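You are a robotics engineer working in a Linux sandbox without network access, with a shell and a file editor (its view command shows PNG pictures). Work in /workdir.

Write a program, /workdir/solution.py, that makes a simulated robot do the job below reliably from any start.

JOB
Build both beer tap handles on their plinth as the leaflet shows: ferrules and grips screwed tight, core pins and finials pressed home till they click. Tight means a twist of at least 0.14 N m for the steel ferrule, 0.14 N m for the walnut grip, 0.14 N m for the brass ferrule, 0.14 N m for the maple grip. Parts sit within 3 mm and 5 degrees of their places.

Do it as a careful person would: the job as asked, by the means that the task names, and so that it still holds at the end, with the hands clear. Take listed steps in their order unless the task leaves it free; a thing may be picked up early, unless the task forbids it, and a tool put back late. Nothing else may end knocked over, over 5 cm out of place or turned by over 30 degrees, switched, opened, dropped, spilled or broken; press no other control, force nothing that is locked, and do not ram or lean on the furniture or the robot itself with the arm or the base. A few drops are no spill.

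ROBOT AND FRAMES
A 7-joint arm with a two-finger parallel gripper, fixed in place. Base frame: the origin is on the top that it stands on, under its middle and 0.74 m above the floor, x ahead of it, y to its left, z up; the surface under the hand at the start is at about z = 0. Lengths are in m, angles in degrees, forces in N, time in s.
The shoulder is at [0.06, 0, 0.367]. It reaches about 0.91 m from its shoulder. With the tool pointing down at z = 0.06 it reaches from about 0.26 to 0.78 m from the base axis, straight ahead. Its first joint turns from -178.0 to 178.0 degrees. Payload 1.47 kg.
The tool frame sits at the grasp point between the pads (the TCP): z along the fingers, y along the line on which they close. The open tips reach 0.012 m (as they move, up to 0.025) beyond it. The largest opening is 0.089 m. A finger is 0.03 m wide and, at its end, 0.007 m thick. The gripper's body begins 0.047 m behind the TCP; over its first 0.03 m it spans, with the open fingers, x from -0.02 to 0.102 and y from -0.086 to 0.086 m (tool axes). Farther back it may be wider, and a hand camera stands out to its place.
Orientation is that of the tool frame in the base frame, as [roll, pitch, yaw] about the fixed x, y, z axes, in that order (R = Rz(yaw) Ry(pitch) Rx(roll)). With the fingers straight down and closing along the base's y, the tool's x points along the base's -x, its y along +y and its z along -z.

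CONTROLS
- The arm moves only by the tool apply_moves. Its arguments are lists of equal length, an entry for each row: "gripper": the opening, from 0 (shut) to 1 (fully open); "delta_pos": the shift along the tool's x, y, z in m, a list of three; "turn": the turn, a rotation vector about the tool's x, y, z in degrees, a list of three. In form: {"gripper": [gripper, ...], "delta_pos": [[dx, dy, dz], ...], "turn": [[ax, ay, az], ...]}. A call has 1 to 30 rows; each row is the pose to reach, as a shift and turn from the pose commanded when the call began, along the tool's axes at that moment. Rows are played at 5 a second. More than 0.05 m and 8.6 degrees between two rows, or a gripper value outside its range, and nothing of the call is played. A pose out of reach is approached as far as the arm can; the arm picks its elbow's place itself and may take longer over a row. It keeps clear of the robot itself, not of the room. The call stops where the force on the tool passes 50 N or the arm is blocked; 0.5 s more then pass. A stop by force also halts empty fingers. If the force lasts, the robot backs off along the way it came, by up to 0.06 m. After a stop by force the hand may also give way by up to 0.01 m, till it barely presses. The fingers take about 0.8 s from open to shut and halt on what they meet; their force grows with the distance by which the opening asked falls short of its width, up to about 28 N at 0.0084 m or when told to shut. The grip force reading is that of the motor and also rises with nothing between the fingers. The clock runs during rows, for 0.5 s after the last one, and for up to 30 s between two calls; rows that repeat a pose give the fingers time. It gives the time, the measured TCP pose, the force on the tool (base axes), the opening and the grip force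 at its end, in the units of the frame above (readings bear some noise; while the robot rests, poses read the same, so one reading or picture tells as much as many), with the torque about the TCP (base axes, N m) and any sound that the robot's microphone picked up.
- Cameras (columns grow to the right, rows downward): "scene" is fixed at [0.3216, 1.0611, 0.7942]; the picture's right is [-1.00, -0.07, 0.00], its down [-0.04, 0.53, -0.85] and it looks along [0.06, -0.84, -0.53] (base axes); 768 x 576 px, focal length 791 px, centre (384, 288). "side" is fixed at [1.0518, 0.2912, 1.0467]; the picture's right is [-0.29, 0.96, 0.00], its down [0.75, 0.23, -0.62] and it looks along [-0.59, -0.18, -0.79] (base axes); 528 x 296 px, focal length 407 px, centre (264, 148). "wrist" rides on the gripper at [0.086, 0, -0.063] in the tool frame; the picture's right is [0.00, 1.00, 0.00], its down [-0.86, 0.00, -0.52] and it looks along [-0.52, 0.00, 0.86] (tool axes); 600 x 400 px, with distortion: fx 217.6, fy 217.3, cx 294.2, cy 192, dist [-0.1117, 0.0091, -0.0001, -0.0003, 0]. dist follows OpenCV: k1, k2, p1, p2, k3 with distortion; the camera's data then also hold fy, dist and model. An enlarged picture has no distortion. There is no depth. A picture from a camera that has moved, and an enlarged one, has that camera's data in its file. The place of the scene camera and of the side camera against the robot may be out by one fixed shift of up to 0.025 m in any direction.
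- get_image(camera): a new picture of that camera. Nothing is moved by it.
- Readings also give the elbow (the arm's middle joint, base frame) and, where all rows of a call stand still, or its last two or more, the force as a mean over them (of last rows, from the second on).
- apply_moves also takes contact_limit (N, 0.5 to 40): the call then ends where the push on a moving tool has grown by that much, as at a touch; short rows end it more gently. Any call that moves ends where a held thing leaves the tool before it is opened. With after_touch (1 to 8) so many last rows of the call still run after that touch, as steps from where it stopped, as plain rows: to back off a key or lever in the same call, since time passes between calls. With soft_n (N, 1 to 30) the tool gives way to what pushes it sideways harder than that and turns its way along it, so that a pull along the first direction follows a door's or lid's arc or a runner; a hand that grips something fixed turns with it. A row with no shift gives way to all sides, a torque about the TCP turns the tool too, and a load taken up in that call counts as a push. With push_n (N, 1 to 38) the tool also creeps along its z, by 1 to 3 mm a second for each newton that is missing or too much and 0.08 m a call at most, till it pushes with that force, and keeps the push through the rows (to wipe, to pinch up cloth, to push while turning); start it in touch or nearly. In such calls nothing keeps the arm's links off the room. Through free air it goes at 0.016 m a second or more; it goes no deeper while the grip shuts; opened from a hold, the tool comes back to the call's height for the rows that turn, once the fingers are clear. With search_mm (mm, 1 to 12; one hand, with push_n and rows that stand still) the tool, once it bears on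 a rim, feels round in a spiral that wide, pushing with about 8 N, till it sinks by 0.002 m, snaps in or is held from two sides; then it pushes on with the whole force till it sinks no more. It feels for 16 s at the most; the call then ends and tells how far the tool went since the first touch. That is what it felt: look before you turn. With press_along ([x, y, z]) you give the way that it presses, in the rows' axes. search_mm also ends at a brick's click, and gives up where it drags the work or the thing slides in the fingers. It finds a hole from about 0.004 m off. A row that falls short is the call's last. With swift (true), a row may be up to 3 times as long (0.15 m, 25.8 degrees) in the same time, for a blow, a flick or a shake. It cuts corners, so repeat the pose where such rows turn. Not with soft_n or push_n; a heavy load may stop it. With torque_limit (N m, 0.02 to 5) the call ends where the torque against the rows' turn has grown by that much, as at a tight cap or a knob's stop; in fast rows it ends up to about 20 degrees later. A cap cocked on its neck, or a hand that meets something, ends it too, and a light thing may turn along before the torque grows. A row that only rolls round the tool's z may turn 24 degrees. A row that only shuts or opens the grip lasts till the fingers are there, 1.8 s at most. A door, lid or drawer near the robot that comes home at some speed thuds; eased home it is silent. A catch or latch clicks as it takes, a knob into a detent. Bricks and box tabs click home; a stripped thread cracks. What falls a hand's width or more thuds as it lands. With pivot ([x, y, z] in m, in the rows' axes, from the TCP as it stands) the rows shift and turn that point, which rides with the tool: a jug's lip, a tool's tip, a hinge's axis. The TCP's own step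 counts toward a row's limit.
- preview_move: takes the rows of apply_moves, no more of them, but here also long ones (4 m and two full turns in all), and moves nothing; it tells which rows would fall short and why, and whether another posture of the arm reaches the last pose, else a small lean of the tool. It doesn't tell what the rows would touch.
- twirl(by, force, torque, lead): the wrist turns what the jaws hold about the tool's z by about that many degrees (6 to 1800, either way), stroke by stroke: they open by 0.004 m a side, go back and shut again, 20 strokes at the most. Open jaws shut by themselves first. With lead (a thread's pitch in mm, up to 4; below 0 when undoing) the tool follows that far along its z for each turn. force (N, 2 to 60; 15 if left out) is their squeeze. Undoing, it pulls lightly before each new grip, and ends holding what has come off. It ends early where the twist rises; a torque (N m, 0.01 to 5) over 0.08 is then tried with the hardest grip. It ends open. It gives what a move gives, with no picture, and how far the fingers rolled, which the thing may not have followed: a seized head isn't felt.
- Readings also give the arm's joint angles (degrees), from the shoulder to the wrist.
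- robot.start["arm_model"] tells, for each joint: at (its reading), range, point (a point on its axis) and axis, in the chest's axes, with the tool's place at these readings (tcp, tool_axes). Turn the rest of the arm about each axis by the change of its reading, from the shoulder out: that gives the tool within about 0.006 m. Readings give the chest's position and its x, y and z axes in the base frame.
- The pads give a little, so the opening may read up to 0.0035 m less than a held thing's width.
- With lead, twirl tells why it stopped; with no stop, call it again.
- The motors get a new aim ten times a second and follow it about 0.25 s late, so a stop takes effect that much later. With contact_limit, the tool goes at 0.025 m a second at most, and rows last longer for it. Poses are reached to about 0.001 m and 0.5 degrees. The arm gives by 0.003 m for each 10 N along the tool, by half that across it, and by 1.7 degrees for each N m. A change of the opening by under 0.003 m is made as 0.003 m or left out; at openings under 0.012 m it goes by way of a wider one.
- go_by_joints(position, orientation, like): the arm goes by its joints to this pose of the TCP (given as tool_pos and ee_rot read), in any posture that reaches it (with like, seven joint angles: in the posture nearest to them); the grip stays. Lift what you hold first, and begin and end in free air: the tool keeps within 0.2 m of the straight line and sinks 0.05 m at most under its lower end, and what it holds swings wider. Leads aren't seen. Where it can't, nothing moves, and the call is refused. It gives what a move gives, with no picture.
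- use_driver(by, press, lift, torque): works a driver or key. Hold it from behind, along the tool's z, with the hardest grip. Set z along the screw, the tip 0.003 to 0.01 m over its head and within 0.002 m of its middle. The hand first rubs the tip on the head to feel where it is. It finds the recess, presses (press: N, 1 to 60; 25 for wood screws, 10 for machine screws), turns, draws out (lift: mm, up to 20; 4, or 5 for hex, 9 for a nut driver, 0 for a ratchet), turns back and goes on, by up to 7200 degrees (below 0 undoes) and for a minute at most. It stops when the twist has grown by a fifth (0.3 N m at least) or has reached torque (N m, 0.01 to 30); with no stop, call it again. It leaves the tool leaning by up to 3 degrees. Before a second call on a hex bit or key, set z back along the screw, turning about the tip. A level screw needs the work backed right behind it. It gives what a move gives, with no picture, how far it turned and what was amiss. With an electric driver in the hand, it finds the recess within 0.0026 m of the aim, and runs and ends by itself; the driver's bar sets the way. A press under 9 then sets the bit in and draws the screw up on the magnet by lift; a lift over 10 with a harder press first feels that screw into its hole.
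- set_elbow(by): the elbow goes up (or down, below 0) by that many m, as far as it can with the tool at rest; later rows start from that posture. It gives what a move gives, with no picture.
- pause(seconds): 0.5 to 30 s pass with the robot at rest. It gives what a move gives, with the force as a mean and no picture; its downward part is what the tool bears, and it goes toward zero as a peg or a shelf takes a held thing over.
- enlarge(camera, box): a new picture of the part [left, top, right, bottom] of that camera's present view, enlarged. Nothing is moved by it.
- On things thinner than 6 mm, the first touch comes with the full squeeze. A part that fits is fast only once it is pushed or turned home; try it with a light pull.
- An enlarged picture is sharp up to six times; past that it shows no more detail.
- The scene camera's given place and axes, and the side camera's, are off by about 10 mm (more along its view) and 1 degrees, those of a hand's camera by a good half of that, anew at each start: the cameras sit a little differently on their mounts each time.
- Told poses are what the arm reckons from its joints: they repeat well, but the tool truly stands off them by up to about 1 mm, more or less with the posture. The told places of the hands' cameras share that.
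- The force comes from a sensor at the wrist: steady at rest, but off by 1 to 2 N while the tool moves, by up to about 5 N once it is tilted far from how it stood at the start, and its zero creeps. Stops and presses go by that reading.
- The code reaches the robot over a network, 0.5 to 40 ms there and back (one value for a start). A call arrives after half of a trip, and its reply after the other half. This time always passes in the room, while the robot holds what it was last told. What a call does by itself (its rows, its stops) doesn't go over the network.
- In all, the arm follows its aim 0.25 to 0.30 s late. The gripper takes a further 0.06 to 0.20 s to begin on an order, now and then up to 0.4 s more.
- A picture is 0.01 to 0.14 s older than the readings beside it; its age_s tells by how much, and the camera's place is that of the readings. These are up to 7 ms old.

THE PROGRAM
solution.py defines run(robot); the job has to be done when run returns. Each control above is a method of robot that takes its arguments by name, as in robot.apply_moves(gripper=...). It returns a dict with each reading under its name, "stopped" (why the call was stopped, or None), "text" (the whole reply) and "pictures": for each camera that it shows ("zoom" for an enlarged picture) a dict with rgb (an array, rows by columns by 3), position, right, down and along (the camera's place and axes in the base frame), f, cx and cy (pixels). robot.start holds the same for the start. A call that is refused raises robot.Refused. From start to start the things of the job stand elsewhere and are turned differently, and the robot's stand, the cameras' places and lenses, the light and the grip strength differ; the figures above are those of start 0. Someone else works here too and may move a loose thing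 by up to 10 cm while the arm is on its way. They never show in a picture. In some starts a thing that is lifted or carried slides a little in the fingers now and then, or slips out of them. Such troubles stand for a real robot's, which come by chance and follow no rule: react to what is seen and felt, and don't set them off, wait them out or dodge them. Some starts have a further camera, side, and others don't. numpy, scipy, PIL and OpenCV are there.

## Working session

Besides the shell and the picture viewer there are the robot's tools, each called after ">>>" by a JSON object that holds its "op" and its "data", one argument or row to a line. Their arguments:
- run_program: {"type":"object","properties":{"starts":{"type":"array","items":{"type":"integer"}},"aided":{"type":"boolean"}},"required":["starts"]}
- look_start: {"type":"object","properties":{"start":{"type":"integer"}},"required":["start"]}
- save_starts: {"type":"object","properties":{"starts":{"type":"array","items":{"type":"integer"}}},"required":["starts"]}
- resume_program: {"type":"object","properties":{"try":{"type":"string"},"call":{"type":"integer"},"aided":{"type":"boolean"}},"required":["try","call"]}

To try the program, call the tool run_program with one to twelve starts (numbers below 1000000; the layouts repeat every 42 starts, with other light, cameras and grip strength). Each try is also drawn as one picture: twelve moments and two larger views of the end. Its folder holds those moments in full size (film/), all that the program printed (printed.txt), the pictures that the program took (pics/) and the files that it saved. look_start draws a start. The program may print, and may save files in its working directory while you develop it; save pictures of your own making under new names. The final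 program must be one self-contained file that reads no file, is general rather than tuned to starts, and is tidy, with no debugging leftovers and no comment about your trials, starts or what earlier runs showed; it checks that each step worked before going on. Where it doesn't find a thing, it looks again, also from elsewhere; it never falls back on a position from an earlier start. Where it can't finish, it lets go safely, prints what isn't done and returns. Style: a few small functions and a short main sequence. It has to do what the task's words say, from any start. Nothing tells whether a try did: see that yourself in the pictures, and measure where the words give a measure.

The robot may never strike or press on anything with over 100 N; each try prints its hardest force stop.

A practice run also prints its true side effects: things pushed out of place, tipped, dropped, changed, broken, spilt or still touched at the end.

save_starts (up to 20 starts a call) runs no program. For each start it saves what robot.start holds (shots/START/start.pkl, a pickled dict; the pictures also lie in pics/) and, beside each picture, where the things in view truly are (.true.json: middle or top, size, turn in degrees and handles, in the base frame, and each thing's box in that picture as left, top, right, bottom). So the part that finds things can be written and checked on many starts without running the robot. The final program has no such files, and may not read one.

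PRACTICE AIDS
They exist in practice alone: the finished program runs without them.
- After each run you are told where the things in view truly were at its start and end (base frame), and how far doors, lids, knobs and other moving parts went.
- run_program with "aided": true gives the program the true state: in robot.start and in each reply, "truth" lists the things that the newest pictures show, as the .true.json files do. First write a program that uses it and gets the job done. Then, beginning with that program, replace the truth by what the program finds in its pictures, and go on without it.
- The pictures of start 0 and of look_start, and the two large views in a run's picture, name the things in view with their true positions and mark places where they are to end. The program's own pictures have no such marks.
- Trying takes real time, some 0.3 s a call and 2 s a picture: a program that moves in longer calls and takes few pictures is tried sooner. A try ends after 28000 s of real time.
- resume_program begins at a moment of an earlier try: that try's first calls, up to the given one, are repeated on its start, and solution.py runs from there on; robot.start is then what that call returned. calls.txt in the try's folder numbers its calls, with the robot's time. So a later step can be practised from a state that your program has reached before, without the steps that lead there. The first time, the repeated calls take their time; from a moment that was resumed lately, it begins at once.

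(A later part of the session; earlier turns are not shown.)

```bash
cd /workdir && cat src/j_stock.py src/k_grasp.py
```

```text
SEARCH_ORDER = ("steel pin", "brass pin", "red collar", "blue collar", "hop cone", "barrel", "walnut grip", "brass finial",
                "brass ferrule", "maple grip", "black collar", "white collar", "steel finial", "steel ferrule")
SURE, LIKELY = 0.4, 0.27
SURVEYS = (1, 20, 6, SURE), (1.3, 30, 8, LIKELY), (1.1, 14, 10, LIKELY), (1.3, 22, 12, LIKELY)


def pose_near(job, name, views, spot):
    """The part's pose at a spot; a poor fit off to one side may be of a part that lies farther out that way."""
    thing = pose_from(job, name, views, spot, 0.016)
    if 0.2 < thing.score < 0.45 and norm((thing.place - spot)[:2]) > 0.01:
        return max(thing, pose_from(job, name, views, thing.place, 0.016), key=lambda thing: thing.evidence)
    return thing


def inspect(job, name, spot):
    """Look closely at a spot; returns the part, or the missing one of like colour, that fits best there."""
    views = look(job, spot, 0.04 + PARTS[name].shape.length / 2, 3)
    names = [other for other in PARTS if other not in job.things and colour_misfit(other, PARTS[name].colour) < 6]
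    things = [pose_near(job, other, views, spot) for other in names]
    for thing in things:
        taken = any(job.things[other].covers(thing.place) for other in PARTS if other in job.things)
        thing.merit = 0 if taken or at_leaflet(job, thing.place) else merit(job, thing, views)
    return max(things, key=lambda thing: thing.merit)


def turned_ball(job, ball):
    """Which way the ball's foot points shows only from low down."""
    return pose_from(job, ball.name, look(job, ball.place, 0.03, 5, 0.25, 38), ball.place, 0.004, 2)


def find_among(job, name, spots, enough):
    """Inspect spots till the part is surely found, or else settle for a fit that is good enough and not tried before."""
    doubtful = []
    for spot in spots:
        with contextlib.suppress(Trouble):
            thing = inspect(job, name, spot)
            if thing.merit > SURE:
                job.things[thing.name] = thing
            thing.merit -= 0.05 * sum(norm(thing.place - place) < 0.01 for place in job.guesses)
            if thing.name == name and thing.merit > enough:
                doubtful.append(thing)
        if name in job.things:
            return
    if doubtful:
        job.things[name] = max(doubtful, key=lambda thing: thing.merit)
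        job.guesses.append(job.things[name].place)


def take_stock(job, spread, lean, count, enough):
    """Survey the bench, and find every part whose place is not known."""
    views = survey_views(job, spread, lean)
    find_fixtures(job, views)
    survey = Survey(job, views)
    job.grey = np.median(survey.tones[survey.blob > 0], axis=0) * [0, 1, 1]
    for name in SEARCH_ORDER:
        if name not in job.things and PARTS[name].shape is PIN:
            racks = sorted(("steel", "brass"), key=lambda handle: handle != PARTS[name].handle)
            find_among(job, name, [job.things[rack + " rack"].at(PIN_HOLDER) for rack in racks], enough)
        if name not in job.things:
            find_among(job, name, survey.spots(name, count), enough)


def check_stock(job):
    """Look at the loose parts again: one that fell may have pushed another aside and lie in its place."""
    for name in [name for name in PARTS if name in job.things and name not in job.mounted]:
        find_among(job, name, [job.things.pop(name).place], LIKELY)


def find(job, name):
    """Make sure that the part's place is known: look where it was left, then all over, then from elsewhere."""
    if name not in job.things and name in job.left_at:
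        find_among(job, name, job.left_at.pop(name), LIKELY + 0.05)
    while name not in job.things and job.surveys < len(SURVEYS):
        if job.surveys == 1:
            check_stock(job)
        take_stock(job, *SURVEYS[job.surveys])
        job.surveys += 1
    if name not in job.things:
        raise Trouble("it was not found")
    job.surveys = 0
    return job.things[name]


def find_all(job):
    """Find the parts before building; one that stays hidden is looked for again when its turn comes."""
    for name in SEARCH_ORDER:
        with contextlib.suppress(Trouble):
            find(job, name)
        job.surveys = 0


# ---------------------------------------------------------------- taking a part and setting it down

SPARE, HOVER, LIFT = 0.016, 0.045, 0.03
Hold = collections.namedtuple("Hold", "held opening width fits")


def pitch_of(held):
    """The tilt of the hand at which the held thing is upright."""
    return np.degrees(np.arctan2(held.axis[0], -held.axis[2]))


def setting_down(held, width):
    """Cost, tilt of the hand and height of the TCP with which to let go of a part: upright if possible, else lying."""
    shape, tilts = held.shape, np.arange(-25, 66, 2.5)
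    rotations, boxes = down(0, tilts), hand_boxes(width + SPARE, width)
    leans = angle(rotations @ held.axis, Z)
    leans = np.minimum(leans, 180 - leans) if shape.two_faced else leans
    touching = shape.rest(rotations @ held.rotation) - rotations[:, 2] @ held.place
    lowest = 0.002 - np.min(rotations[:, 2] @ box_corners(boxes).T - np.repeat(boxes[:, 6], 8), axis=1)
    toppled = 4 + abs(leans - (100 if shape is BALL else 90)) / 15
    costs = np.where(leans < shape.lean, (leans / (shape.lean + 1)) ** 2, toppled) + (tilts / 100) ** 2
    costs += np.maximum(lowest - touching, 0) / 0.003
    best = costs.argmin()
    return costs[best], tilts[best], max(touching[best], lowest[best])


@functools.cache
def holds(name, upright):
    """For each attitude of the part in the hand, the ways to hold it so, with their costs."""
    shape, found = PARTS[name].shape, []
    grips = [(down(0, pitch).T, 2 * shape.radius, shape.waist, pitch) for pitch in np.arange(-180, 180, 7.5)]
    grips.append((down(0, 90).T, 2 * shape.radius, 0, 90) if shape is PIN else (turn(X, 90), shape.length, 0, 90))
    for attitude, width, waist, pitch in grips:
        fits = -15 <= pitch < 90 if shape is PIN else upright and -15 <= pitch <= 30
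        ways = []
        for aside, deep in grid(span(0.008, 0.004), [0.013, 0.009, 0.006, 0.003, 0, -0.002]):
            place = np.array([aside, 0, tip_reach(width) - deep]) - waist * attitude[:, 2]
            held = Thing(name, shape, place, attitude)
            if -0.033 < held.at(shape.point)[:, 2].min() < tip_reach(width) - 0.0045:
                cost = abs(pitch) / 30 if fits else 1 + setting_down(held, width)[0]
                cost += 50 * abs(aside) + 0.008 / (deep + 0.003) - 0.3
                ways += [(cost + 30 * (SPARE - spare), Hold(held, width + spare, width, fits)) for spare in (SPARE, 0.008)]
        found.append((attitude, ways))
    return found


def awkwardness(place, rotation):
    lean, roll = lean_and_roll(place, rotation)
    return (norm(lean) / 90) ** 2 + 0.7 * (roll / 180) ** 2 + 3 * rotation[2, 1] ** 2


def grasp_frames(thing):
    """Frames of the part to plan in: with either end up if both will do, and as if upright if it only leans."""
    tilt = angle(thing.axis, Z)
    frame = turn(Z, heading(thing.axis)) @ turn(Y, tilt)
    for frame in [frame, frame @ turn(X, 180)][:1 + (thing.shape.two_faced and thing.shape is not PIN)]:
        tilt = angle(frame[:, 2], Z)
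        yield frame, tilt < 8, 0
        if 8 <= tilt < 35:
            yield np.eye(3), False, 2


def grasps(job, thing):
    """Routes to grip the part and lift it, the best first."""
    room, routes = job.room(thing.name), []
    for (frame, upright, doubt), spin in itertools.product(grasp_frames(thing), turn(Z, np.arange(0, 360, 12))):
        for attitude, ways in holds(thing.name, upright):
            rotation = frame @ spin @ attitude.T
            if rotation[2, 2] < -0.42 and rotation[2, 0] > -0.6 and abs(rotation[2, 1]) < 0.65:
                extra, path = doubt + awkwardness(thing.place, rotation), (-HOVER * rotation[:, 2], 0, LIFT * Z)
                for cost, hold in ways:
                    place = thing.place - rotation @ hold.held.place
                    routes.append(Route(cost + extra, [(place + shift, rotation) for shift in path], hold))
    return by_cost(routes, lambda route: crowding(room, route.poses, hand_boxes(*route.choice[1:3]), 0.007)
                   + sum(alike(route.poses[1], pose) for pose in job.missed))


def still_there(job, thing):
    """Whether a picture from where the hand is shows the part as it was measured."""
    seen = Thing(thing.name, thing.shape, thing.place, thing.rotation, STANDING[:2])
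    fit([seen], [job.arm.picture(thing.place, 0.02 + thing.shape.length / 2)], [3, 3, 2, 2, 1.5, 1.5, 1])
    return seen.score > 0.25 and norm(seen.place - thing.place) < 0.003


def close_on(job, pose, hold):
    """Feel down to the pose, shut the fingers and check that they have the part."""
    arm, start = job.arm, job.arm.pose
    arm.grip(hold.opening)
    arm.move(*pose, step=0.003, contact_limit=4)
    if norm(arm.place - pose[0]) < 0.004:
        arm.grip(0)
    if arm.opening > 0 or not -0.005 < arm.width - hold.width < 0.003:
        arm.grip(hold.opening)
        arm.move(*start, step=0.02)
        raise Trouble("the fingers did not get it")
    job.held = copy.copy(hold.held)
    job.held.place = job.held.place + (pose[0] - arm.place) @ arm.rotation * [1, 0, 1]


def drags(job, thing):
    """Routes for shut fingertips to move the part toward open ground, from behind it or else pressing on its top."""
    room, shape, body, routes = job.room(thing.name), thing.shape, thing.at(thing.shape.point), []
    around = room.points[room.points[:, 2] > body[:, 2].min() + 0.004]
    ends = thing.at(np.outer([-1, 1], Z) * max(shape.length / 2 - shape.radius, 0))
    top, fingers = np.r_[thing.place[:2], body[:, 2].max()], grid([-0.015, 0.015], [-0.007, 0.007], [0.005, tip_reach(0)])
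    for way in level(np.arange(0, 360, 20)):
        clear = [min(segment_distance(around, *ends + far * way).min(), room.wall_gap(ends + far * way))
                 for far in (0.007, 0.015, 0.03, 0.045)]
        cost = -200 * min(clear) - 50 * np.mean(clear) + 10 * abs(polar(top + 0.045 * way)[1] - 0.45)
        for roll, tilt, side in grid(span(150, 30), (-20, 0, 20, 40), (-20, 0, 20)):
            rotation = down(polar(top)[0] + roll, tilt) @ turn(X, side)
            corners = fingers @ rotation.T
            lowest = corners[corners[:, 2] < corners[:, 2].min() + MM].mean(0)
            back = np.max((thing.place - body) @ way) + np.max((corners - lowest) @ way) + 0.007
            for tip, far, on_top in ((thing.place - back * way + 0.002 * Z, 0.052, False), (top, 0.045, True)):
                poses = [(tip - lowest + shift, rotation) for shift in (0.04 * Z, 0, far * way)]
                extra = 1.5 if on_top else abs(rotation[:, 0] @ way)
                routes.append(Route(cost + extra + 3 * awkwardness(top, rotation), poses, on_top))
    return by_cost(routes, lambda route: crowding(room, route.poses, hand_boxes(0, 0), 0.007))


def drag(job, thing):
    """Move a part out from where the fingers cannot get round it."""
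    arm = job.arm
    arm.grip(0)
    _, (_, (start, _), (end, _)), on_top = enter(job, drags(job, thing))
    del job.things[thing.name]
    job.left_at[thing.name] = [thing.place + share * (end - start) for share in (0.8, 0.3)]
    arm.move(start - 0.004 * Z, step=0.002, contact_limit=3)
    if on_top:
        arm.move(arm.place - 0.0015 * Z)
    arm.move(arm.place + end - start, step=0.002, contact_limit=15)
    arm.move(arm.place + 0.04 * Z, step=0.01)


def take(job, name):
    """Pick the part up; returns whether it is held so that it can be fitted."""
    arm, doubted = job.arm, []
    for _ in range(4):
        thing = find(job, name)
        if thing.shape is BALL:
            thing = job.things[name] = turned_ball(job, thing)
        if thing.shape is PIN and (job.foot_at - thing.place) @ thing.axis > 0:
            thing.rotation = thing.rotation @ turn(X, 180)
        arm.opening = 2 * thing.shape.radius + SPARE
        try:
            _, (hover, grasp, lifted), hold = enter(job, grasps(job, thing))
        except Trouble:
            drag(job, thing)
            continue
        job.left_at[name] = [job.things.pop(name).place]
        if still_there(job, thing) or any(norm(thing.place - place) < 0.003 for place in doubted):
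            job.missed.append(grasp)
            close_on(job, grasp, hold)
            job.missed.clear()
            arm.follow(line(arm.pose, lifted, 0.01) + line(lifted, (hover[0] + LIFT * Z, hover[1]), 0.025))
            return hold.fits
        doubted.append(thing.place)
    raise Trouble("it could not be picked up")


def beneath(place):
    """Where a part that is let go at this place comes to rest."""
    return np.r_[place[:2], min(place[2], 0.025)]


def let_go(job):
    """Open the fingers and lift them clear; note where the part and its foot are to be expected if it is loose."""
    arm, held = job.arm, job.held
    if held is not None:
        job.left_at[held.name] = [beneath(arm.place + arm.rotation @ held.place)]
        job.foot_at = (arm.came_from + arm.rotation @ held.at(-held.shape.length / 2 * Z)) * [1, 1, 0]
    job.held = None
    arm.grip(min(arm.width + SPARE, OPEN))
    arm.move(arm.place + 0.06 * Z, step=0.02)


def free_spots(job, room):
    """Places on the bare bench with their costs: best in easy reach, far from things, walls and the mast."""
    spots = job.things["plinth"].at(grid(span(0.45, 0.03), np.arange(-0.27, 0.22, 0.03), [0]))
    bearings, radii = heading((spots - SHOULDER).T), norm((spots - SHOULDER)[:, :2], axis=1)
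    clear = cKDTree(room.points[:, :2]).query(spots[:, :2])[0]
    walls = np.array([room.wall_gap(spot[None]) for spot in spots])
    costs = 3 * abs(radii - 0.45) - 10 * np.minimum(clear, 0.13) - 10 * np.minimum(walls, 0.28)
    costs += 2.5 * norm(spots - job.arm.place, axis=1) + 2 * (bearings > MAST_SIDE) + job.chance.uniform(0, 0.3, len(spots))
    good = (radii > 0.3) & (radii < 0.62) & (clear > 0.055)
    return zip(spots[good], costs[good])


def set_down(job):
    """Put the held part on a free spot, upright if the grip allows."""
    arm, room, held, routes = job.arm, job.room(), job.held, []
    _, tilt, height = setting_down(held, arm.width)
    boxes = hand_boxes(arm.width + SPARE, arm.width)
    for (spot, cost), roll in itertools.product(free_spots(job, room), span(120, 30)):
        rotation = down(polar(spot)[0] + roll, tilt)
        place = spot - rotation @ held.place * [1, 1, 0] + height * Z
        cost += ((abs(roll) - abs(tilt)) / 120) ** 2 - (rotation @ held.axis) @ level(polar(spot)[0])
        routes.append(Route(cost, [(place + 0.035 * Z, rotation), (place, rotation)]))
    route = enter(job, by_cost(routes, lambda route: crowding(room, route.poses, boxes, 0.02)))
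    arm.move(route.poses[1][0] - MM * Z, step=0.002, contact_limit=3)
    let_go(job)
```

```bash
cd /workdir && cat src/l_build.py src/i_parts.py
```

```text
# ---------------------------------------------------------------- fitting a part to its handle

TWIST = 0.22


def on_axis(job, part, foot):
    """Where the part's middle is when its foot is at this height on the handle."""
    return job.studs[part.handle] + (foot + part.shape.length / 2) * Z


def below(job, part):
    return [PARTS[name] for name in job.mounted if PARTS[name].handle == part.handle]


def handle_top(job, part):
    return max([STUD_TOP] + [other.home + other.shape.length for other in below(job, part)])


def holding_at(job, part, held, foot, yaw):
    """The tool pose that has the held part upright on the handle's axis, its foot at this height."""
    rotation = down(yaw, pitch_of(held))
    return on_axis(job, part, foot) - rotation @ held.place, rotation


def foot_of(arm, held):
    return (arm.place + arm.rotation @ held.place)[2] - held.shape.length / 2


def enter_handle(job, part, held, feet):
    """Go to the first of these heights over the handle, turned so that there is room at all of them; returns the yaw."""
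    room = job.room(part.name, "plinth", *(other.name for other in below(job, part)))
    boxes, bearing = hand_boxes(2 * part.shape.radius + SPARE, 2 * part.shape.radius), polar(job.studs[part.handle])[0]
    routes = [Route((roll / 150) ** 2, [holding_at(job, part, held, foot, bearing + roll) for foot in feet], bearing + roll)
              for roll in span(165, 15)]
    return enter(job, by_cost(routes, lambda route: crowding(room, route.poses, boxes, 0.02))).choice


def hover_height(job, part):
    """A height for the part's foot that clears the handle even if the part has slid in the fingers."""
    return handle_top(job, part) + 0.016 + part.shape.length / 3


def goes_on(job, part, yaw):
    """Lower the part onto the handle's top, feeling round for the fit; returns whether it went on."""
    arm, top = job.arm, handle_top(job, part)
    arm.move(*holding_at(job, part, job.held, top - 0.007, yaw), step=0.0015, contact_limit=3)
    if -0.004 < foot_of(arm, job.held) - top < 0.005:
        arm.follow([arm.pose] * 2, push_n=4, search_mm=5, press_along=(-Z @ arm.rotation).tolist())
    return foot_of(arm, job.held) < top - 0.003


def touch_off(job, part, yaw):
    """Feel how far the part has slid in the fingers, by setting it on the handle's top a little to the side."""
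    arm, held, top = job.arm, job.held, handle_top(job, part)
    above, rotation = holding_at(job, part, held, hover_height(job, part), yaw)
    aside = 0.008 * rotation[:, 1]
    arm.follow(line(arm.pose, (above, rotation), 0.005) + [(above + aside, rotation)] * 2)
    arm.move(holding_at(job, part, held, top - 0.006, yaw)[0] + aside, rotation, step=0.0013, contact_limit=3)
    held.place = held.place + (top - foot_of(arm, held)) * Z @ rotation
    arm.follow([(arm.place + 0.008 * Z, rotation)] * 2 + [holding_at(job, part, held, top + 0.008, yaw)])


def seat(job, part):
    """Thread the held part onto the stud or pin, or into the bore, and lower it as far as it slides."""
    arm, top = job.arm, handle_top(job, part)
    rests = part.home + part.travel
    lowest = max(rests, top - 0.042 - job.held.place[2] - part.shape.length / 2)
    yaw = enter_handle(job, part, job.held, [hover_height(job, part), lowest])
    if not goes_on(job, part, yaw):
        touch_off(job, part, yaw)
        if not goes_on(job, part, yaw):
            raise Trouble("it does not go on")
    job.things[part.name] = Thing(part.name, part.shape, on_axis(job, part, rests), np.eye(3))
    arm.move(*holding_at(job, part, job.held, foot_of(arm, job.held), yaw))
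    arm.move(*holding_at(job, part, job.held, lowest, yaw), step=0.002 if lowest > top - 0.02 else 0.004, contact_limit=4)


def regrip(job, part, foot, aside=0):
    """Grip the part that is on the handle, with the fingers round the handle's axis or that far aside."""
    shape = part.shape
    width, deep = 2 * shape.radius, min(0.013, shape.waist + shape.length / 2 - 0.004)
    held = Thing(part.name, shape, (tip_reach(width) - deep + shape.waist) * Z, down(0).T)
    job.arm.opening = width + SPARE
    yaw = enter_handle(job, part, held, [max(foot + HOVER, handle_top(job, part) + 0.01), foot])
    place, rotation = holding_at(job, part, held, foot, yaw)
    close_on(job, (place + aside, rotation), Hold(held, width + SPARE, width, True))


def screw(job, part):
    """Turn the gripped part till the twist is well over what counts as tight."""
    arm = job.arm
    job.held = None
    for _ in range(4):
        stopped = arm.call("twirl", by=1800, force=15, torque=TWIST, lead=1.5)["stopped"]
        arm.opening = arm.width
        if stopped:
            break
    if "twist" not in str(stopped):
        raise Trouble("it does not come tight")


def push_down(job, part, held):
    """Push the part down in small steps, each put back on the handle's axis, till it clicks; then ease off."""
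    arm, push = job.arm, 0
    yaw, idle = heading(arm.rotation[:, 1]) + 90, arm.state["force"][2]

    def step(rise):
        return arm.move(*holding_at(job, part, held, foot_of(arm, held) + rise, yaw))["force"][2] - idle

    for _ in range(20):
        if not arm.clicks and push < 30 and foot_of(arm, held) > part.home - 0.004:
            push = step(-1.2 * MM)
    for _ in range(8):
        if push > 1.5:
            push = step(min(0.3 * push, 2) * MM)
    step(0)


def press(job, part):
    """Push the part home as it is gripped; if it slides in the fingers, push on its top with them shut."""
    arm = job.arm
    push_down(job, part, job.held)
    if not arm.clicks:
        let_go(job)
        arm.grip(0)
        under = Thing(part.name, part.shape, (tip_reach(0) + part.shape.length / 2) * Z, down(0).T)
        yaw = enter_handle(job, part, under, [part.home + part.travel + 0.02, part.home])
        arm.move(*holding_at(job, part, under, part.home, yaw), step=0.002, contact_limit=3)
        push_down(job, part, under)
    if not arm.clicks:
        raise Trouble("it did not click")


def seen_on_handle(job, part, lean):
    """The part as pictures show it on the handle, or None."""
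    home, shape = on_axis(job, part, part.home), PIN_TIP if part.shape is PIN else part.shape
    views = look(job, home, 0.03 + part.shape.length / 2, 3, home[2] + 0.25, lean)
    rises = np.arange(-0.002, handle_top(job, part) - part.home + 0.003, 0.0015)
    places = home - shape.rest(np.eye(3)) * Z + grid(span(0.0045, 0.0015), span(0.0045, 0.0015), rises)
    rotation, place = best_poses(shape, views, [np.eye(3)], places, MM)[0]
    thing = measured(Thing(part.name, shape, place, rotation, STANDING), views)
    thing.shape = part.shape
    thing.merit = merit(job, thing, views)
    return thing if thing.merit > 0.35 else None


def fetch(job, part):
    """End with the part in the hand, its foot pointing away from it; a lying part is stood up first."""
    for _ in range(6):
        if take(job, part.name):
            return
        set_down(job)
    raise Trouble("it does not stand up")


def fasten(job, part):
    if part.fixing == "screw":
        screw(job, part)
    elif part.fixing == "press":
        press(job, part)
    job.fastened.add(part.name)


def free_hand(job, part):
    """After trouble: set down a part that is still carried, and let go of one that is on the handle."""
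    if job.held is not None and job.arm.width > 0.003 and not job.arm.slipped and part.name not in job.things:
        with contextlib.suppress(Trouble):
            return set_down(job)
        with contextlib.suppress(Trouble):
            job.arm.move(job.arm.place * [1, 1, 0], step=0.004, contact_limit=3)
    let_go(job)


def put_on(job, part):
    """Bring the part from the bench onto its handle; it ends gripped so that it can be fastened."""
    job.fastened.discard(part.name)
    fetch(job, part)
    job.arm.clicks = 0
    seat(job, part)
    if part.fixing == "screw" or part.fixing and abs(pitch_of(job.held)) > 31:
        let_go(job)
        regrip(job, part, part.home + part.travel)


def mount(job, part):
    """Put the part on its handle, and go on till pictures show it in its place."""
    seen = None
    for tolerance in [0.003] + [0.004] * 7:
        try:
            if seen:
                regrip(job, part, seen.place[2] - part.shape.length / 2)
            else:
                put_on(job, part)
            fasten(job, part)
            let_go(job)
        except Trouble as trouble:
            print(f"{part.name}: {trouble}; trying again")
            free_hand(job, part)
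        expected = part.name in job.things and norm((job.things[part.name].place - job.studs[part.handle])[:2]) < 0.01
        seen = seen_on_handle(job, part, 35) or expected and seen_on_handle(job, part, 22)
        if seen:
            job.things[part.name] = seen
            if part.name in job.fastened and norm(seen.place - on_axis(job, part, part.home)) < tolerance:
                return job.mounted.append(part.name)
        elif part.name in job.things:
            job.left_at[part.name] = [beneath(job.things.pop(part.name).place)]
    raise Trouble(f"the {part.name} could not be fitted")


def straighten(job, finial):
    """A pin can rock in its bore: draw a leaning handle's finial, and the stack with it, onto the axis."""
    for _ in range(2):
        aside = (job.things[finial.name].place - job.studs[finial.handle]) * [1, 1, 0]
        if norm(aside) < 0.0013:
            return
        with contextlib.suppress(Trouble):
            regrip(job, finial, finial.home, aside)
            job.arm.move(job.arm.place - aside)
        let_go(job)
        job.things[finial.name] = seen_on_handle(job, finial, 35) or job.things[finial.name]


def grasp_cost(job, thing):
    return next(grasps(job, thing), Route(np.inf, None)).cost


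def bring_out(job, part):
    for _ in range(3):
        try:
            take(job, part.name)
            set_down(job)
            return find(job, part.name)
        except Trouble:
            free_hand(job, part)


def make_room(job):
    """Move those parts into the open that the growing handles would shut in before their turn comes."""
    built = {}
    for name, part in PARTS.items():
        thing, later = job.things.get(name), copy.copy(job)
        later.things = job.things | built
        built[name] = Thing(name, part.shape, on_axis(job, part, part.home), np.eye(3))
        if thing and name not in job.mounted and (cost := grasp_cost(later, thing)) > 3 and cost > grasp_cost(job, thing) + 2:
            bring_out(job, part)


def run(robot):
    job = Job(robot)
    try:
        overview, views = find_plinth(job)
        find_fixtures(job, overview + views)
        calibrate(job, views)
        tell_studs(job, views)
        find_all(job)
        for part in PARTS.values():
            if part.name == "walnut grip":
                make_room(job)
            mount(job, part)
        for name in ("steel finial", "brass finial"):
            straighten(job, PARTS[name])
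        print("Both tap handles are built.")
    except (Trouble, robot.Refused) as trouble:
        print(f"Stopped: {trouble}. Not done:", ", ".join(name for name in PARTS if name not in job.mounted))
    with contextlib.suppress(Trouble):
        job.arm.move(*raised(job.arm.pose, 0.35))


# ---------------------------------------------------------------- finding the parts

TUMBLING, STANDING = np.eye(6), np.eye(6)[3:]


def axes_round(tilts, step):
    """Rotations whose z has one of these tilts, about step degrees apart."""
    return np.array([frame_along(turn(Z, bearing) @ turn(Y, tilt) @ Z) for tilt in tilts
                     for bearing in np.linspace(0, 360, max(1, round(360 / step * np.sin(np.radians(tilt)))), False)])


def top_heights(job, points):
    """How high the bench, a rack or the plinth is at each point."""
    heights = np.zeros(len(points))
    for name, top in (("steel rack", 0.0135), ("brass rack", 0.0135), ("plinth", 0.022)):
        heights[job.things[name].covers(points * [1, 1, 0] + 0.01 * Z)] = top
    return heights


def resting_places(job, point, reach, step):
    """Places within reach of a point, at all heights at which a part may rest or lean there."""
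    flat = grid(span(reach, step), span(reach, step), [0]) + point * [1, 1, 0]
    tops = top_heights(job, point + grid(span(reach + 0.025, 0.01), span(reach + 0.025, 0.01), [0]))
    return np.concatenate([flat + z * Z for z in np.linspace(tops.min(), tops.max(), round(np.ptp(tops) / 0.007) + 1)])


def measured(thing, views):
    """The part fitted near its pose; a search in fine steps gets the fit off gleams and shadows."""
    fit([thing], views, [3, 3, 2, 2])
    places = thing.place - thing.shape.rest(thing.rotation) * Z + grid(*[span(0.004, 0.001)] * 2, span(0.003, 0.0015))
    thing.place = best_poses(thing.shape, views, [thing.rotation], places, 0.7 * MM)[0][1]
    fit([thing], views, [2, 2, 1.5, 1.5, 1, 1])
    return thing


def laid_flat(job, pin, views):
    """A pin that looks nearly level is taken to lie flat."""
    place = np.r_[pin.place[:2], top_heights(job, pin.place[None]) + PIN.radius]
    flat = Thing(pin.name, PIN, place, turn(Z, heading(pin.axis)) @ turn(Y, 90), ON_BENCH)
    fit([flat], views, [2, 2, 1.5, 1.5, 1, 1])
    return flat if abs(place[2] - pin.place[2]) < 0.006 else pin


def pose_from(job, name, views, point, reach, fineness=1):
    """The likeliest pose of a part that rests within reach of the point, in any attitude; upright if in doubt."""
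    shape, step = PARTS[name].shape, 0.002 / fineness
    tilts = np.arange(0, 91 if shape.two_faced else 181, 22.5 / fineness)
    rotations, places = axes_round(tilts, min(15, 0.7 / shape.length) / fineness), resting_places(job, point, reach, step)
    scores = search(shape, views, rotations, places, 0.65 * step, 50 * fineness)
    poses = [(places[j] + shape.rest(rotation) * Z, rotation) for j, rotation in zip(scores.argmax(1), rotations)]
    upright, best, things = measured(Thing(name, shape, *poses[0], STANDING), views), scores.max(1), []
    while len(things) < 6 and best.max() > 0.7 * scores.max():
        i = best.argmax()
        best[angle(rotations[:, :, 2], rotations[i, :, 2]) < 21] = -1
        things.append(measured(Thing(name, shape, *poses[i], TUMBLING), views))
    other = max(things + [upright], key=lambda thing: thing.evidence)
    if shape is PIN and abs(other.axis[2]) < 0.09:
        return laid_flat(job, other, views)
    return other if other.evidence > upright.evidence + 8 + 0.1 * abs(upright.evidence) else upright


def colour_misfit(name, tones):
    """How unlike the part these tones (lightness against the surroundings, and colour) are; 1 is about normal."""
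    colour = np.array(PARTS[name].colour)
    return np.sum(((tones - colour) / np.r_[0.35, 0.06 + 0.12 * norm(colour[1:]) * np.ones(2)]) ** 2, axis=-1)


def tones_round(view, point, radius):
    return view.read(view.tones, view.project(point) + level(np.arange(0, 360, 20))[:, :2] * radius / view.pixel_size(point))


def end_contrast(view, pin):
    """How much the tones change across the less distinct end of the pin."""
    tones = np.array([tones_round(view, pin.at(along * Z), 0.003) for along in (-0.057, -0.042, 0.042, 0.057)])
    return norm(tones[1::2] - tones[::2], axis=2).mean(1).min()


def merit(job, thing, views):
    """How well both outline and colour fit.

    A standing pin has its foot hidden and mirrors the wood in all but its top. Any straight edge is like a lying pin,
    except that it has no ends.
    """
    spot, allowance, tones = thing.place, 0, []
    if thing.shape is PIN and angle(thing.axis, Z) < 10:
        spot, allowance = spot + 0.047 * Z, 0.15
    elif thing.shape is PIN:
        allowance = min(np.median([end_contrast(view, thing) for view in views]), 0.25) - 0.18
    for view in views:
        inner, outer = (np.median(tones_round(view, spot, radius), axis=0)
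                        for radius in (min(0.008, thing.shape.radius / 2 + 0.001), 0.03))
        tones.append(inner - job.grey - [outer[0], 0, 0])
    return thing.score + allowance - 0.03 * colour_misfit(thing.name, np.median(tones, axis=0))


def at_leaflet(job, points):
    """Which points are over the leaflet's foot or the lip along its front."""
    foot = job.things["leaflet foot"]
    return foot.covers(points * [1, 1, 0] + foot.rotation @ [0, 0.003, MM])


def open_ground(job, points):
    """Which points are on the bench and not taken up by the studs, the leaflet, the robot or a known part."""
    flat = points * [1, 1, 0]
    x, y, _ = ((flat - job.things["plinth"].place) @ job.things["plinth"].rotation).T
    free = (np.hypot(abs(x) - STUD_OFFSET, y) > 0.022) & (norm(flat, axis=1) > 0.11) & ~at_leaflet(job, points)
    for thing in (job.things[name] for name in PARTS if name in job.things):
        ends = thing.at(np.outer([-1, 1], Z) * max(thing.shape.length / 2 - 0.012, 0))
        free &= segment_distance(flat, *ends * [1, 1, 0]) > thing.shape.radius + 0.006
    return free


def median_of_seen(values):
    """The median over the first axis, of those values that are not nan."""
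    middle = np.maximum(np.isfinite(values).sum(0, keepdims=True) - 1, 0) // 2
    return np.nan_to_num(np.take_along_axis(np.sort(values, axis=0), middle, axis=0)[0])


class Survey:
    """Maps of the bench: its tones, and how surely something small stands at each point.

    A thing has edges that run all ways, and unlike a shadow it hides a different piece of the top from each view.
    Places with more detail than at the first survey count more, since something has come to lie there.
    """

    def __init__(self, job, views):
        steps = span(0.7, 0.004) - 0.18, span(0.36, 0.004) - 0.05
        self.job, self.views, self.sheet = job, views, [len(row) for row in steps]
        self.points = job.things["plinth"].at(grid(*steps, [0]))
        self.points[:, 2] = top_heights(job, self.points)
        seen = np.array([self.sample(view) for view in views])
        looks, count = median_of_seen(seen), np.isfinite(seen[..., 4]).sum(0)
        parallax = np.nansum(abs(seen[..., 4] - looks[:, 4]), axis=0) / (count + 0.5)
        self.tones, self.blob = looks[:, :3], looks[:, 3] * np.minimum(self.smooth(parallax) / 0.04, 1) ** 2
        detail = self.smooth(np.nansum(abs(seen[..., 4]), axis=0) / (count + 0.5))
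        job.first_detail = detail if job.first_detail is None else job.first_detail
        self.blob *= 1 + np.clip((detail - 1.3 * job.first_detail) / 0.015, 0, 3)

    def smooth(self, values):
        return ndimage.gaussian_filter(values.reshape(self.sheet), 1.5).ravel()

    def sample(self, view):
        """For each point: three tones and the curved edges just above it, and the fine detail right at it."""
        size = view.eye[2] / view.f
        fine, middling, coarse = (functools.partial(cv2.GaussianBlur, ksize=(0, 0), sigmaX=width / size)
                                  for width in (0.002, 0.008, 0.025))
        clear = view.crests * norm(view.crests, axis=2, keepdims=True)
        curved = (middling(norm(clear, axis=2)) - norm(middling(clear), axis=2)) * np.float32(MM / size)
        tones, light = fine(view.tones), view.tones[..., 0]
        detail = view.read(tones[..., 0] - middling(light), view.project(self.points))
        tones[..., 0] -= coarse(light)
        pixels = view.project(self.points + 0.016 * Z)
        values = np.column_stack([view.read(np.dstack([tones, curved]), pixels), detail])
        return np.where(view.shows(pixels, 8)[:, None], values, np.float32("nan"))

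    def spots(self, name, count):
        """Places where the part may be, the likeliest first. Glare bleaches most of the light's cast out of a colour."""
        shape, found = PARTS[name].shape, []
        tilts = (0,) if shape is BALL else (0, 90) if shape in (GRIP, PIN) else (0, 45, 90)
        misfit = np.minimum(*(colour_misfit(name, self.tones - share * self.job.grey) for share in (1, 0.3)))
        values = self.blob * open_ground(self.job, self.points) * self.smooth(np.exp(-misfit / 4))
        highest = values.max()
        while len(found) < 2 * count + 2 and values.max() > 0.1 * highest:
            peak, height = self.points[values.argmax()], values.max() / highest
            values[norm(self.points - peak, axis=1) < 0.025] = 0
            views = [view for view in self.views if view.shows(view.project(peak), 20)]
            views = sorted(views, key=lambda view: angle(view.eye - peak, Z))[:5]
            places = resting_places(self.job, peak, max(0.009, shape.length / 2 - 0.006), 0.003)
            scores = search(shape, views, axes_round(tilts, min(30, 1 / shape.length)), places, 2 * MM, 40).max(0)
            found.append((scores.max() + 0.1 * np.log(height), places[scores.argmax()] + 0.015 * Z))
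        return [spot for _, spot in sorted(found, key=lambda pair: -pair[0])[:count]]
```

```bash
cd /workdir && cat src/h_find.py src/c_models.py; cat dev/lay.py; grep -n "" runs/039_start86/log.txt | tail -60 | cut -c1-260
```

```text
# ---------------------------------------------------------------- finding the plinth, racks and leaflet

def best_poses(shape, views, rotations, places, blur, count=1, apart=0.05):
    """The best matches of a search that lie apart from each other, as (rotation, place)."""
    scores = search(shape, views, rotations, places, blur)
    best, found = scores.max(0), []
    for _ in range(count):
        j = best.argmax()
        rotation = rotations[scores[:, j].argmax()]
        found.append((rotation, places[j] + shape.rest(rotation) * Z))
        best[norm(places - places[j], axis=1) < apart] = -1
    return found


def fixture(name, shape, views, rotations, places, count=1):
    """The best fit of a thing that stands flat on the bench."""
    things = [Thing(name, shape, place, rotation, ON_BENCH)
              for rotation, place in best_poses(shape, views, rotations, places, 6 * MM, count)]
    for thing in things:
        fit([thing], views, [10, 10, 7, 7, 5, 5, 3, 3])
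    return max(things, key=lambda thing: thing.score)


def plinth_and_mount(rough, views, depth):
    """Fit both, supposing at first that the camera sits this much farther along its view than it is told."""
    plinth = Thing("plinth", PLINTH, rough.place, rough.rotation, ON_BENCH)
    views[0].mount[:] = [0, 0, 0, 0, 0, depth]
    fit([plinth], views, [4, 4, 3, 3, 2, 2, 1.5, 1.5], calibrate=True, astray=0.024)
    return plinth, views[0].mount.copy()


def find_plinth(job):
    """Find the plinth from high up, then measure it, and the hand camera's mount with it, from close by."""
    arm, scene = job.arm, job.arm.robot.start["pictures"]["scene"]
    aim = polar(scene["position"] - np.array(scene["along"]) * scene["position"][2] / scene["along"][2])[0]
    arm.opening = OPEN
    arm.move(*raised(arm.pose, 0.4))
    for bearing in aim + np.array([0, 15, -15]):
        go_to(job, [(from_polar(bearing, 0.37, 0.50), down(bearing, 9))])
        middle = from_polar(bearing, 0.34, 0)
        overview = [arm.picture(middle + side * level(bearing + 90), 0.3) for side in (-0.15, 0.15)]
        places = middle + grid(span(0.24, 0.007), span(0.33, 0.007), [0]) @ turn(Z, bearing).T
        plinth = fixture("plinth", PLINTH, overview, turn(Z, np.arange(0, 180, 5)), places, 5)
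        views = look(job, plinth.place, 0.12, 3, 0.42)
        plinth, arm.mount[:] = max((plinth_and_mount(plinth, views, depth) for depth in span(0.02, 0.01)),
                                   key=lambda pair: pair[0].score)
        if plinth.score > 0.4:
            if (plinth.place - SHOULDER) @ plinth.rotation[:, 1] < 0:
                plinth.rotation = plinth.rotation @ turn(Z, 180)
            job.things["plinth"] = plinth
            return overview, views
        arm.mount[:] = 0
    raise Trouble("the plinth was not found")


def find_fixtures(job, views):
    plinth = job.things["plinth"]
    places = grid(span(0.11, 0.008), span(0.11, 0.008), [0])
    turns = turn(Z, span(40, 4)) @ plinth.rotation
    for name, side in (("steel rack", -1), ("brass rack", 1)):
        job.things[name] = fixture(name, RACK, views, turns, plinth.at(places + [side * 0.24, 0, 0]), 3)
    leaflet = fixture("leaflet", LEAFLET, views, turns @ turn(X, -30), plinth.at(places + [0, 0.18, 0.005]), 3)
    job.things["leaflet"] = leaflet
    job.things["leaflet foot"] = Thing("leaflet foot", LEAFLET_FOOT, leaflet.place * [1, 1, 0], leaflet.rotation @ turn(X, 30))


def calibrate(job, views):
    """Close pictures of the plinth with the wrist rolled far to each side fix the camera's mount."""
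    plinth = job.things["plinth"]
    bearing, radius = polar(plinth.place)
    for roll in (-110, 0, 110):
        poses = [(from_polar(bearing, max(radius, 0.24), height), down(bearing + roll)) for height in (0.17, 0.22, 0.3, 0.36)]
        enter(job, [Route(0, [pose]) for pose in poses if job.room().gap(*pose, job.boxes()) > 0.029])
        views = views + [job.arm.picture(plinth.place + 0.02 * Z, 0.11)]
    fit([plinth], views, [4, 4, 3, 3, 2, 2] + [1.5] * 6 + [1] * 4, calibrate=True, astray=0.012)


def tell_studs(job, views):
    """The brass stud is the one whose disc has less blue in it."""
    studs = job.things["plinth"].at(np.outer([-1, 1], X) * STUD_OFFSET)
    disc = 0.011 * level(np.arange(0, 360, 20)) + 0.024 * Z
    blue = [np.median([view.read(view.tones, view.project(stud + disc))[:, 2] for view in views]) for stud in studs]
    job.studs = dict(zip(("brass", "steel"), studs[np.argsort(blue)]))


def survey_views(job, spread, lean):
    """Pictures of the whole work area, each piece of it from three sides; a wider survey takes in the bench's open end."""
    views, pieces = [], [(-0.28, -0.17), (-0.28, 0.1), (0, 0.07), (0.28, 0.1), (0.28, -0.17), (0, -0.17)]
    for u, v in pieces + [(-0.5, -0.17), (-0.5, 0.1)] * (spread > 1):
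        bearing, radius = polar(job.things["plinth"].at(spread * np.array([u, v, 0])))
        with contextlib.suppress(Trouble):
            views += look(job, from_polar(bearing, np.clip(radius, 0.17, 0.8), 0.015), 0.2 * spread, 3, 0.45, lean)
    return views


SOCKET = (5, 4), (5, 1), (6.1, 0)
FERRULE = turned(*SOCKET, (12.1, 0), (13, 1.2), (13, 16.7), (10.8, 24), (3.2, 24), (3.2, 36.8), (0, 36.8),
                 waist=14, lean=20)
GRIP = bored((11.3, 0), (13, 10), (14.9, 25), (16.4, 40), (17, 50), (16.9, 57), (15.6, 62), waist=50, lean=5)
PIN = turned((0, 0), (4.9, 0), (4.9, 98), (0, 98), waist=62, lean=0)
PIN_TIP = Shape(lathes=[((0, 0, -49), [(4.9, 53), (4.9, 96.8), (3.7, 98), (0, 98)])])
WIDE_COLLAR, SLIM_COLLAR = (bored((radius, 0.3), (radius, 11.7), waist=10, lean=30) for radius in (17.8, 15.8))
BARREL = bored((15.5, 0), (17.6, 6), (19.5, 14), (19.8, 21), (19.5, 28), (17.6, 36), (15.5, 42), waist=21, lean=15)
HOP_CONE = bored((15, 0), (19.6, 9), (17.6, 17.3), (20.5, 18.3), (16.9, 25.4), (19.8, 26.4), (13.6, 35.4), (16.6, 36.4),
                 (12, 42), waist=19, lean=12)
BALL = turned(*SOCKET, (8.9, 0), (12.8, 5), (14.2, 10), (14.5, 15), (13.8, 20), (11.5, 25), (7.5, 28.3), (3, 29.3),
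              (0, 29.3), waist=15, lean=24)
ACORN = turned(*SOCKET, (12.7, 0), (13.2, 1), (13.9, 10), (12.4, 17.5), (10.6, 22.5), (7.6, 27), (4.4, 30.2), (1.8, 31.8),
               (0, 32), waist=10, lean=20)
STUD_OFFSET, STUD_TOP, PIN_HOLDER = 0.052, 0.038, np.array([0, 0.098, 0.063])
STUD = [(0, 0), (15.3, 0), (15.3, 2), (4.8, 2), (4.8, 16), (0, 16)]
PLINTH = Shape([((-99.8, -39.8, 0), (99.8, 39.8, 21.3)), ((-120, -12, 0), (-100, 12, 2)), ((100, -12, 0), (120, 12, 2))],
               [((side * 52, 0, 22), STUD) for side in (-1, 1)], step=2)
RACK = Shape([((-70, -120, 0), (70, 120, 13.7)), ((-20, 83, 13.7), (20, 113, 39.6))], step=3)
LEAFLET = Shape([((-210, 0, 0), (210, 3, 297))], step=6)
LEAFLET_FOOT = Shape([((-210, 0, 0), (210, 193, 5))], step=6)
MAST, MAST_SIDE = np.array([-0.09, 0.19, 0.1]), 80
STAND = Shape([((-180, -128, 75), (140, 205, 100))],
              [((0, 0, 0), [(0, 0), (120, 0), (120, 75), (0, 75)]),
               (MAST / MM, [(0, 0), (28, 0), (28, 800), (0, 800)])], step=6)

# The parts in the leaflet's order. A part's foot ends at the height home, after being screwed or pressed down by travel.
Part = collections.namedtuple("Part", "name handle shape home fixing travel colour")
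STEEL, BRASS = (-0.05, 0.01, -0.01), (-0.3, 0.26, -0.85)
PARTS = {row[0]: Part(*row) for row in (
    ("steel ferrule", "steel", FERRULE, 0.024, "screw", 0.005, STEEL),
    ("brass ferrule", "brass", FERRULE, 0.024, "screw", 0.005, BRASS),
    ("walnut grip", "steel", GRIP, 0.048, "screw", 0.005, (-0.17, 0.33, -0.23)),
    ("maple grip", "brass", GRIP, 0.048, "screw", 0.005, (0.3, 0.15, -0.24)),
    ("steel pin", "steel", PIN, 0.092, "press", 0.006, STEEL),
    ("brass pin", "brass", PIN, 0.092, "press", 0.006, BRASS),
    ("red collar", "steel", WIDE_COLLAR, 0.110, None, 0, (-0.45, 0.92, -0.06)),
    ("black collar", "brass", WIDE_COLLAR, 0.110, None, 0, (-0.75, 0.02, 0.02)),
    ("barrel", "steel", BARREL, 0.122, None, 0, (-0.15, 0.31, -0.39)),
    ("hop cone", "brass", HOP_CONE, 0.122, None, 0, (-0.25, -0.32, -0.66)),
    ("white collar", "steel", SLIM_COLLAR, 0.164, None, 0, (0.4, 0.03, -0.04)),
    ("blue collar", "brass", SLIM_COLLAR, 0.164, None, 0, (-0.3, -0.34, 0.49)),
    ("steel finial", "steel", BALL, 0.176, "press", 0.002, STEEL),
    ("brass finial", "brass", ACORN, 0.176, "press", 0.002, BRASS))}
from lib import *
from truth import T
def layout(i,spin=0):
    t=T(i); A,B=(np.array(t[k]['centre'])*[1,1,0] for k in ('steel core pin','brass core pin')); d=unit(B-A); n=np.cross(Z,d)
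    if n@((A+B)/2-SHOULDER)<0: d,n=-d,-n
    c=(A+B)/2-.098*n; R=np.column_stack([d,n,Z])
    th={'stand':(np.zeros(3),np.eye(3)),'plinth':(c,R),'steel rack':(A-.098*n,R),'brass rack':(B-.098*n,R),'leaflet':(c+.18*n+.005*Z,R@turn(X,-30)),'leaflet foot':(c+.18*n,R)}
    for k in PARTS:
        u=t.get(tn(k))
        if u: th[k]=(np.array(u['centre']),turn(Z,u['yaw']+spin)@turn(Y,u['tilt']))
    job=FakeJob(th); job.chance=np.random.default_rng(0); job.missed=[]; job.mounted=[]
    job.studs={'steel':c+.052*unit(A-B),'brass':c-.052*unit(A-B)}
    return job
class FakeArm:
    def __init__(s,q,w=OPEN): s.joints=np.array(q,float); s.pose=tool_pose(s.joints); s.place,s.rotation=s.pose; s.opening=s.width=w
301:277 take go_by_joints  [76, 27, 0, 127, -42, 35, -16] t 614.9 [0.2165, 0.4274, 0.0807] [167.6, 18.7, 126.8] F [-0.3, 0.0, 0.2] Tz -0.01 q [75, 27, 2, 127, -42, 36, -16] w 0.0548 | 
302:## grasp walnut grip cost 4.2 fits 0 pitch 68 w 34+16 tilt -19 side 12 roll 61 in hand [-10.   0.  29.]
303:279 enlarge take/still_there
304:280 take/close_on mv1   t 616.0 [0.2167, 0.4273, 0.0808] [167.6, 18.6, 127.2] F [0.1, 0.2, 0.0] Tz -0.02 q [75, 27, 2, 127, -43, 35, -16] w 0.0497 | 
305:281 take/close_on mv15 {'contact_limit': 4}  t 619.5 [0.2342, 0.4227, 0.0399] [167.3, 18.6, 126.8] F [0.0, 0.0, 0.0] Tz 0.0 q [75, 34, -1, 125, -47, 30, -12] w 0.0497 | 
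306:282 take/close_on mv1   t 620.7 [0.2342, 0.4226, 0.0401] [167.3, 18.6, 126.8] F [0.0, 0.0, 1.2] Tz -0.01 q [74, 34, -1, 125, -47, 30, -12] w 0.034 | 
307:283 take mv5   t 622.2 [0.2166, 0.4269, 0.1104] [167.4, 18.9, 126.8] F [0.0, 0.2, -0.4] Tz -0.03 q [73, 23, 4, 128, -40, 39, -18] w 0.0335 | 
308:284 set_down go_by_joints REFUSED [106, 35, 0, 132, -85, 65, 166] it found no way there; nothing moved
309:286 set_down mv20   t 627.0 [0.1611, 0.4053, 0.0819] [137.1, -38.9, 59.6] F [0.2, -0.2, -0.4] Tz 0.01 q [111, 33, -12, 131, -69, 53, 118] w 0.0332 | 
310:287 set_down mv8   t 629.2 [0.1351, 0.423, 0.0871] [-179.7, -65.1, 17.1] F [0.1, 0.0, -0.1] Tz -0.01 q [110, 36, -3, 132, -84, 64, 166] w 0.0332 | 
311:289 set_down mv19 {'contact_limit': 3}  t 633.6 [0.1363, 0.424, 0.0542] [-179.8, -65.1, 17.2] F [0.2, 0.3, 0.6] Tz -0.01 q [109, 42, -3, 129, -86, 64, 169] w 0.0332 | stopped in row 19: contact
312:290 set_down/let_go mv1   t 634.8 [0.1364, 0.424, 0.0542] [-179.8, -65.1, 17.2] F [0.3, 0.1, 0.3] Tz 0.0 q [109, 42, -3, 129, -86, 64, 169] w 0.0491 | 
313:291 set_down/let_go mv4   t 636.1 [0.1359, 0.4235, 0.1144] [-179.8, -65.0, 17.3] F [0.5, 0.0, 0.1] Tz -0.01 q [109, 30, -2, 134, -83, 65, 163] w 0.0491 | 
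314:## set down [array([0.1577, 0.4307, 0.025 ])] tool [-179.8, -65.0, 17.3]
315:## TROUBLE in inspect no place to look from
316:## CRASH Traceback (most recent call last):
317:  File "solution.py", line 1781, in run
318:    try: (_resume if _RESUME else _run)(Spy(robot))
319:         ~~~~~~~~~~~~~~~~~~~~~~~~~~~~~~^^^^^^^^^^^^
320:  File "solution.py", line 1683, in run
321:    mount(job, part)
322:    ~~~~~^^^^^^^^^^^
323:  File "solution.py", line 1740, in w
324:    try: r=f(*a,**k)
325:           ~^^^^^^^^
326:  File "solution.py", line 1617, in mount
327:    put_on(job, part)
328:    ~~~~~~^^^^^^^^^^^
329:  File "solution.py", line 1601, in put_on
330:    fetch(job, part)
331:    ~~~~~^^^^^^^^^^^
332:  File "solution.py", line 1574, in fetch
333:    if take(job, part.name):
334:       ~~~~^^^^^^^^^^^^^^^^
335:  File "solution.py", line 1740, in w
336:    try: r=f(*a,**k)
337:           ~^^^^^^^^
338:  File "solution.py", line 1360, in take
339:    thing = find(job, name)
340:  File "solution.py", line 1205, in find
341:    take_stock(job, *SURVEYS[job.surveys])
342:    ~~~~~~~~~~^^^^^^^^^^^^^^^^^^^^^^^^^^^^
343:  File "solution.py", line 1740, in w
344:    try: r=f(*a,**k)
345:           ~^^^^^^^^
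346:  File "solution.py", line 1181, in take_stock
347:    find_fixtures(job, views)
348:    ~~~~~~~~~~~~~^^^^^^^^^^^^
349:  File "solution.py", line 922, in find_fixtures
350:    job.things[name] = fixture(name, RACK, views, turns, plinth.at(places + [side * 0.24, 0, 0]), 3)
351:                       ~~~~~~~^^^^^^^^^^^^^^^^^^^^^^^^^^^^^^^^^^^^^^^^^^^^^^^^^^^^^^^^^^^^^^^^^^^^^^
352:  File "solution.py", line 881, in fixture
353:    fit([thing], views, [10, 10, 7, 7, 5, 5, 3, 3])
354:    ~~~^^^^^^^^^^^^^^^^^^^^^^^^^^^^^^^^^^^^^^^^^^^^
355:  File "solution.py", line 352, in fit
356:    mount = views[0].mount
357:            ~~~~~^^^
358:IndexError: list index out of range
359:
360:## END mem 355 cpu 275 t 636.1
```

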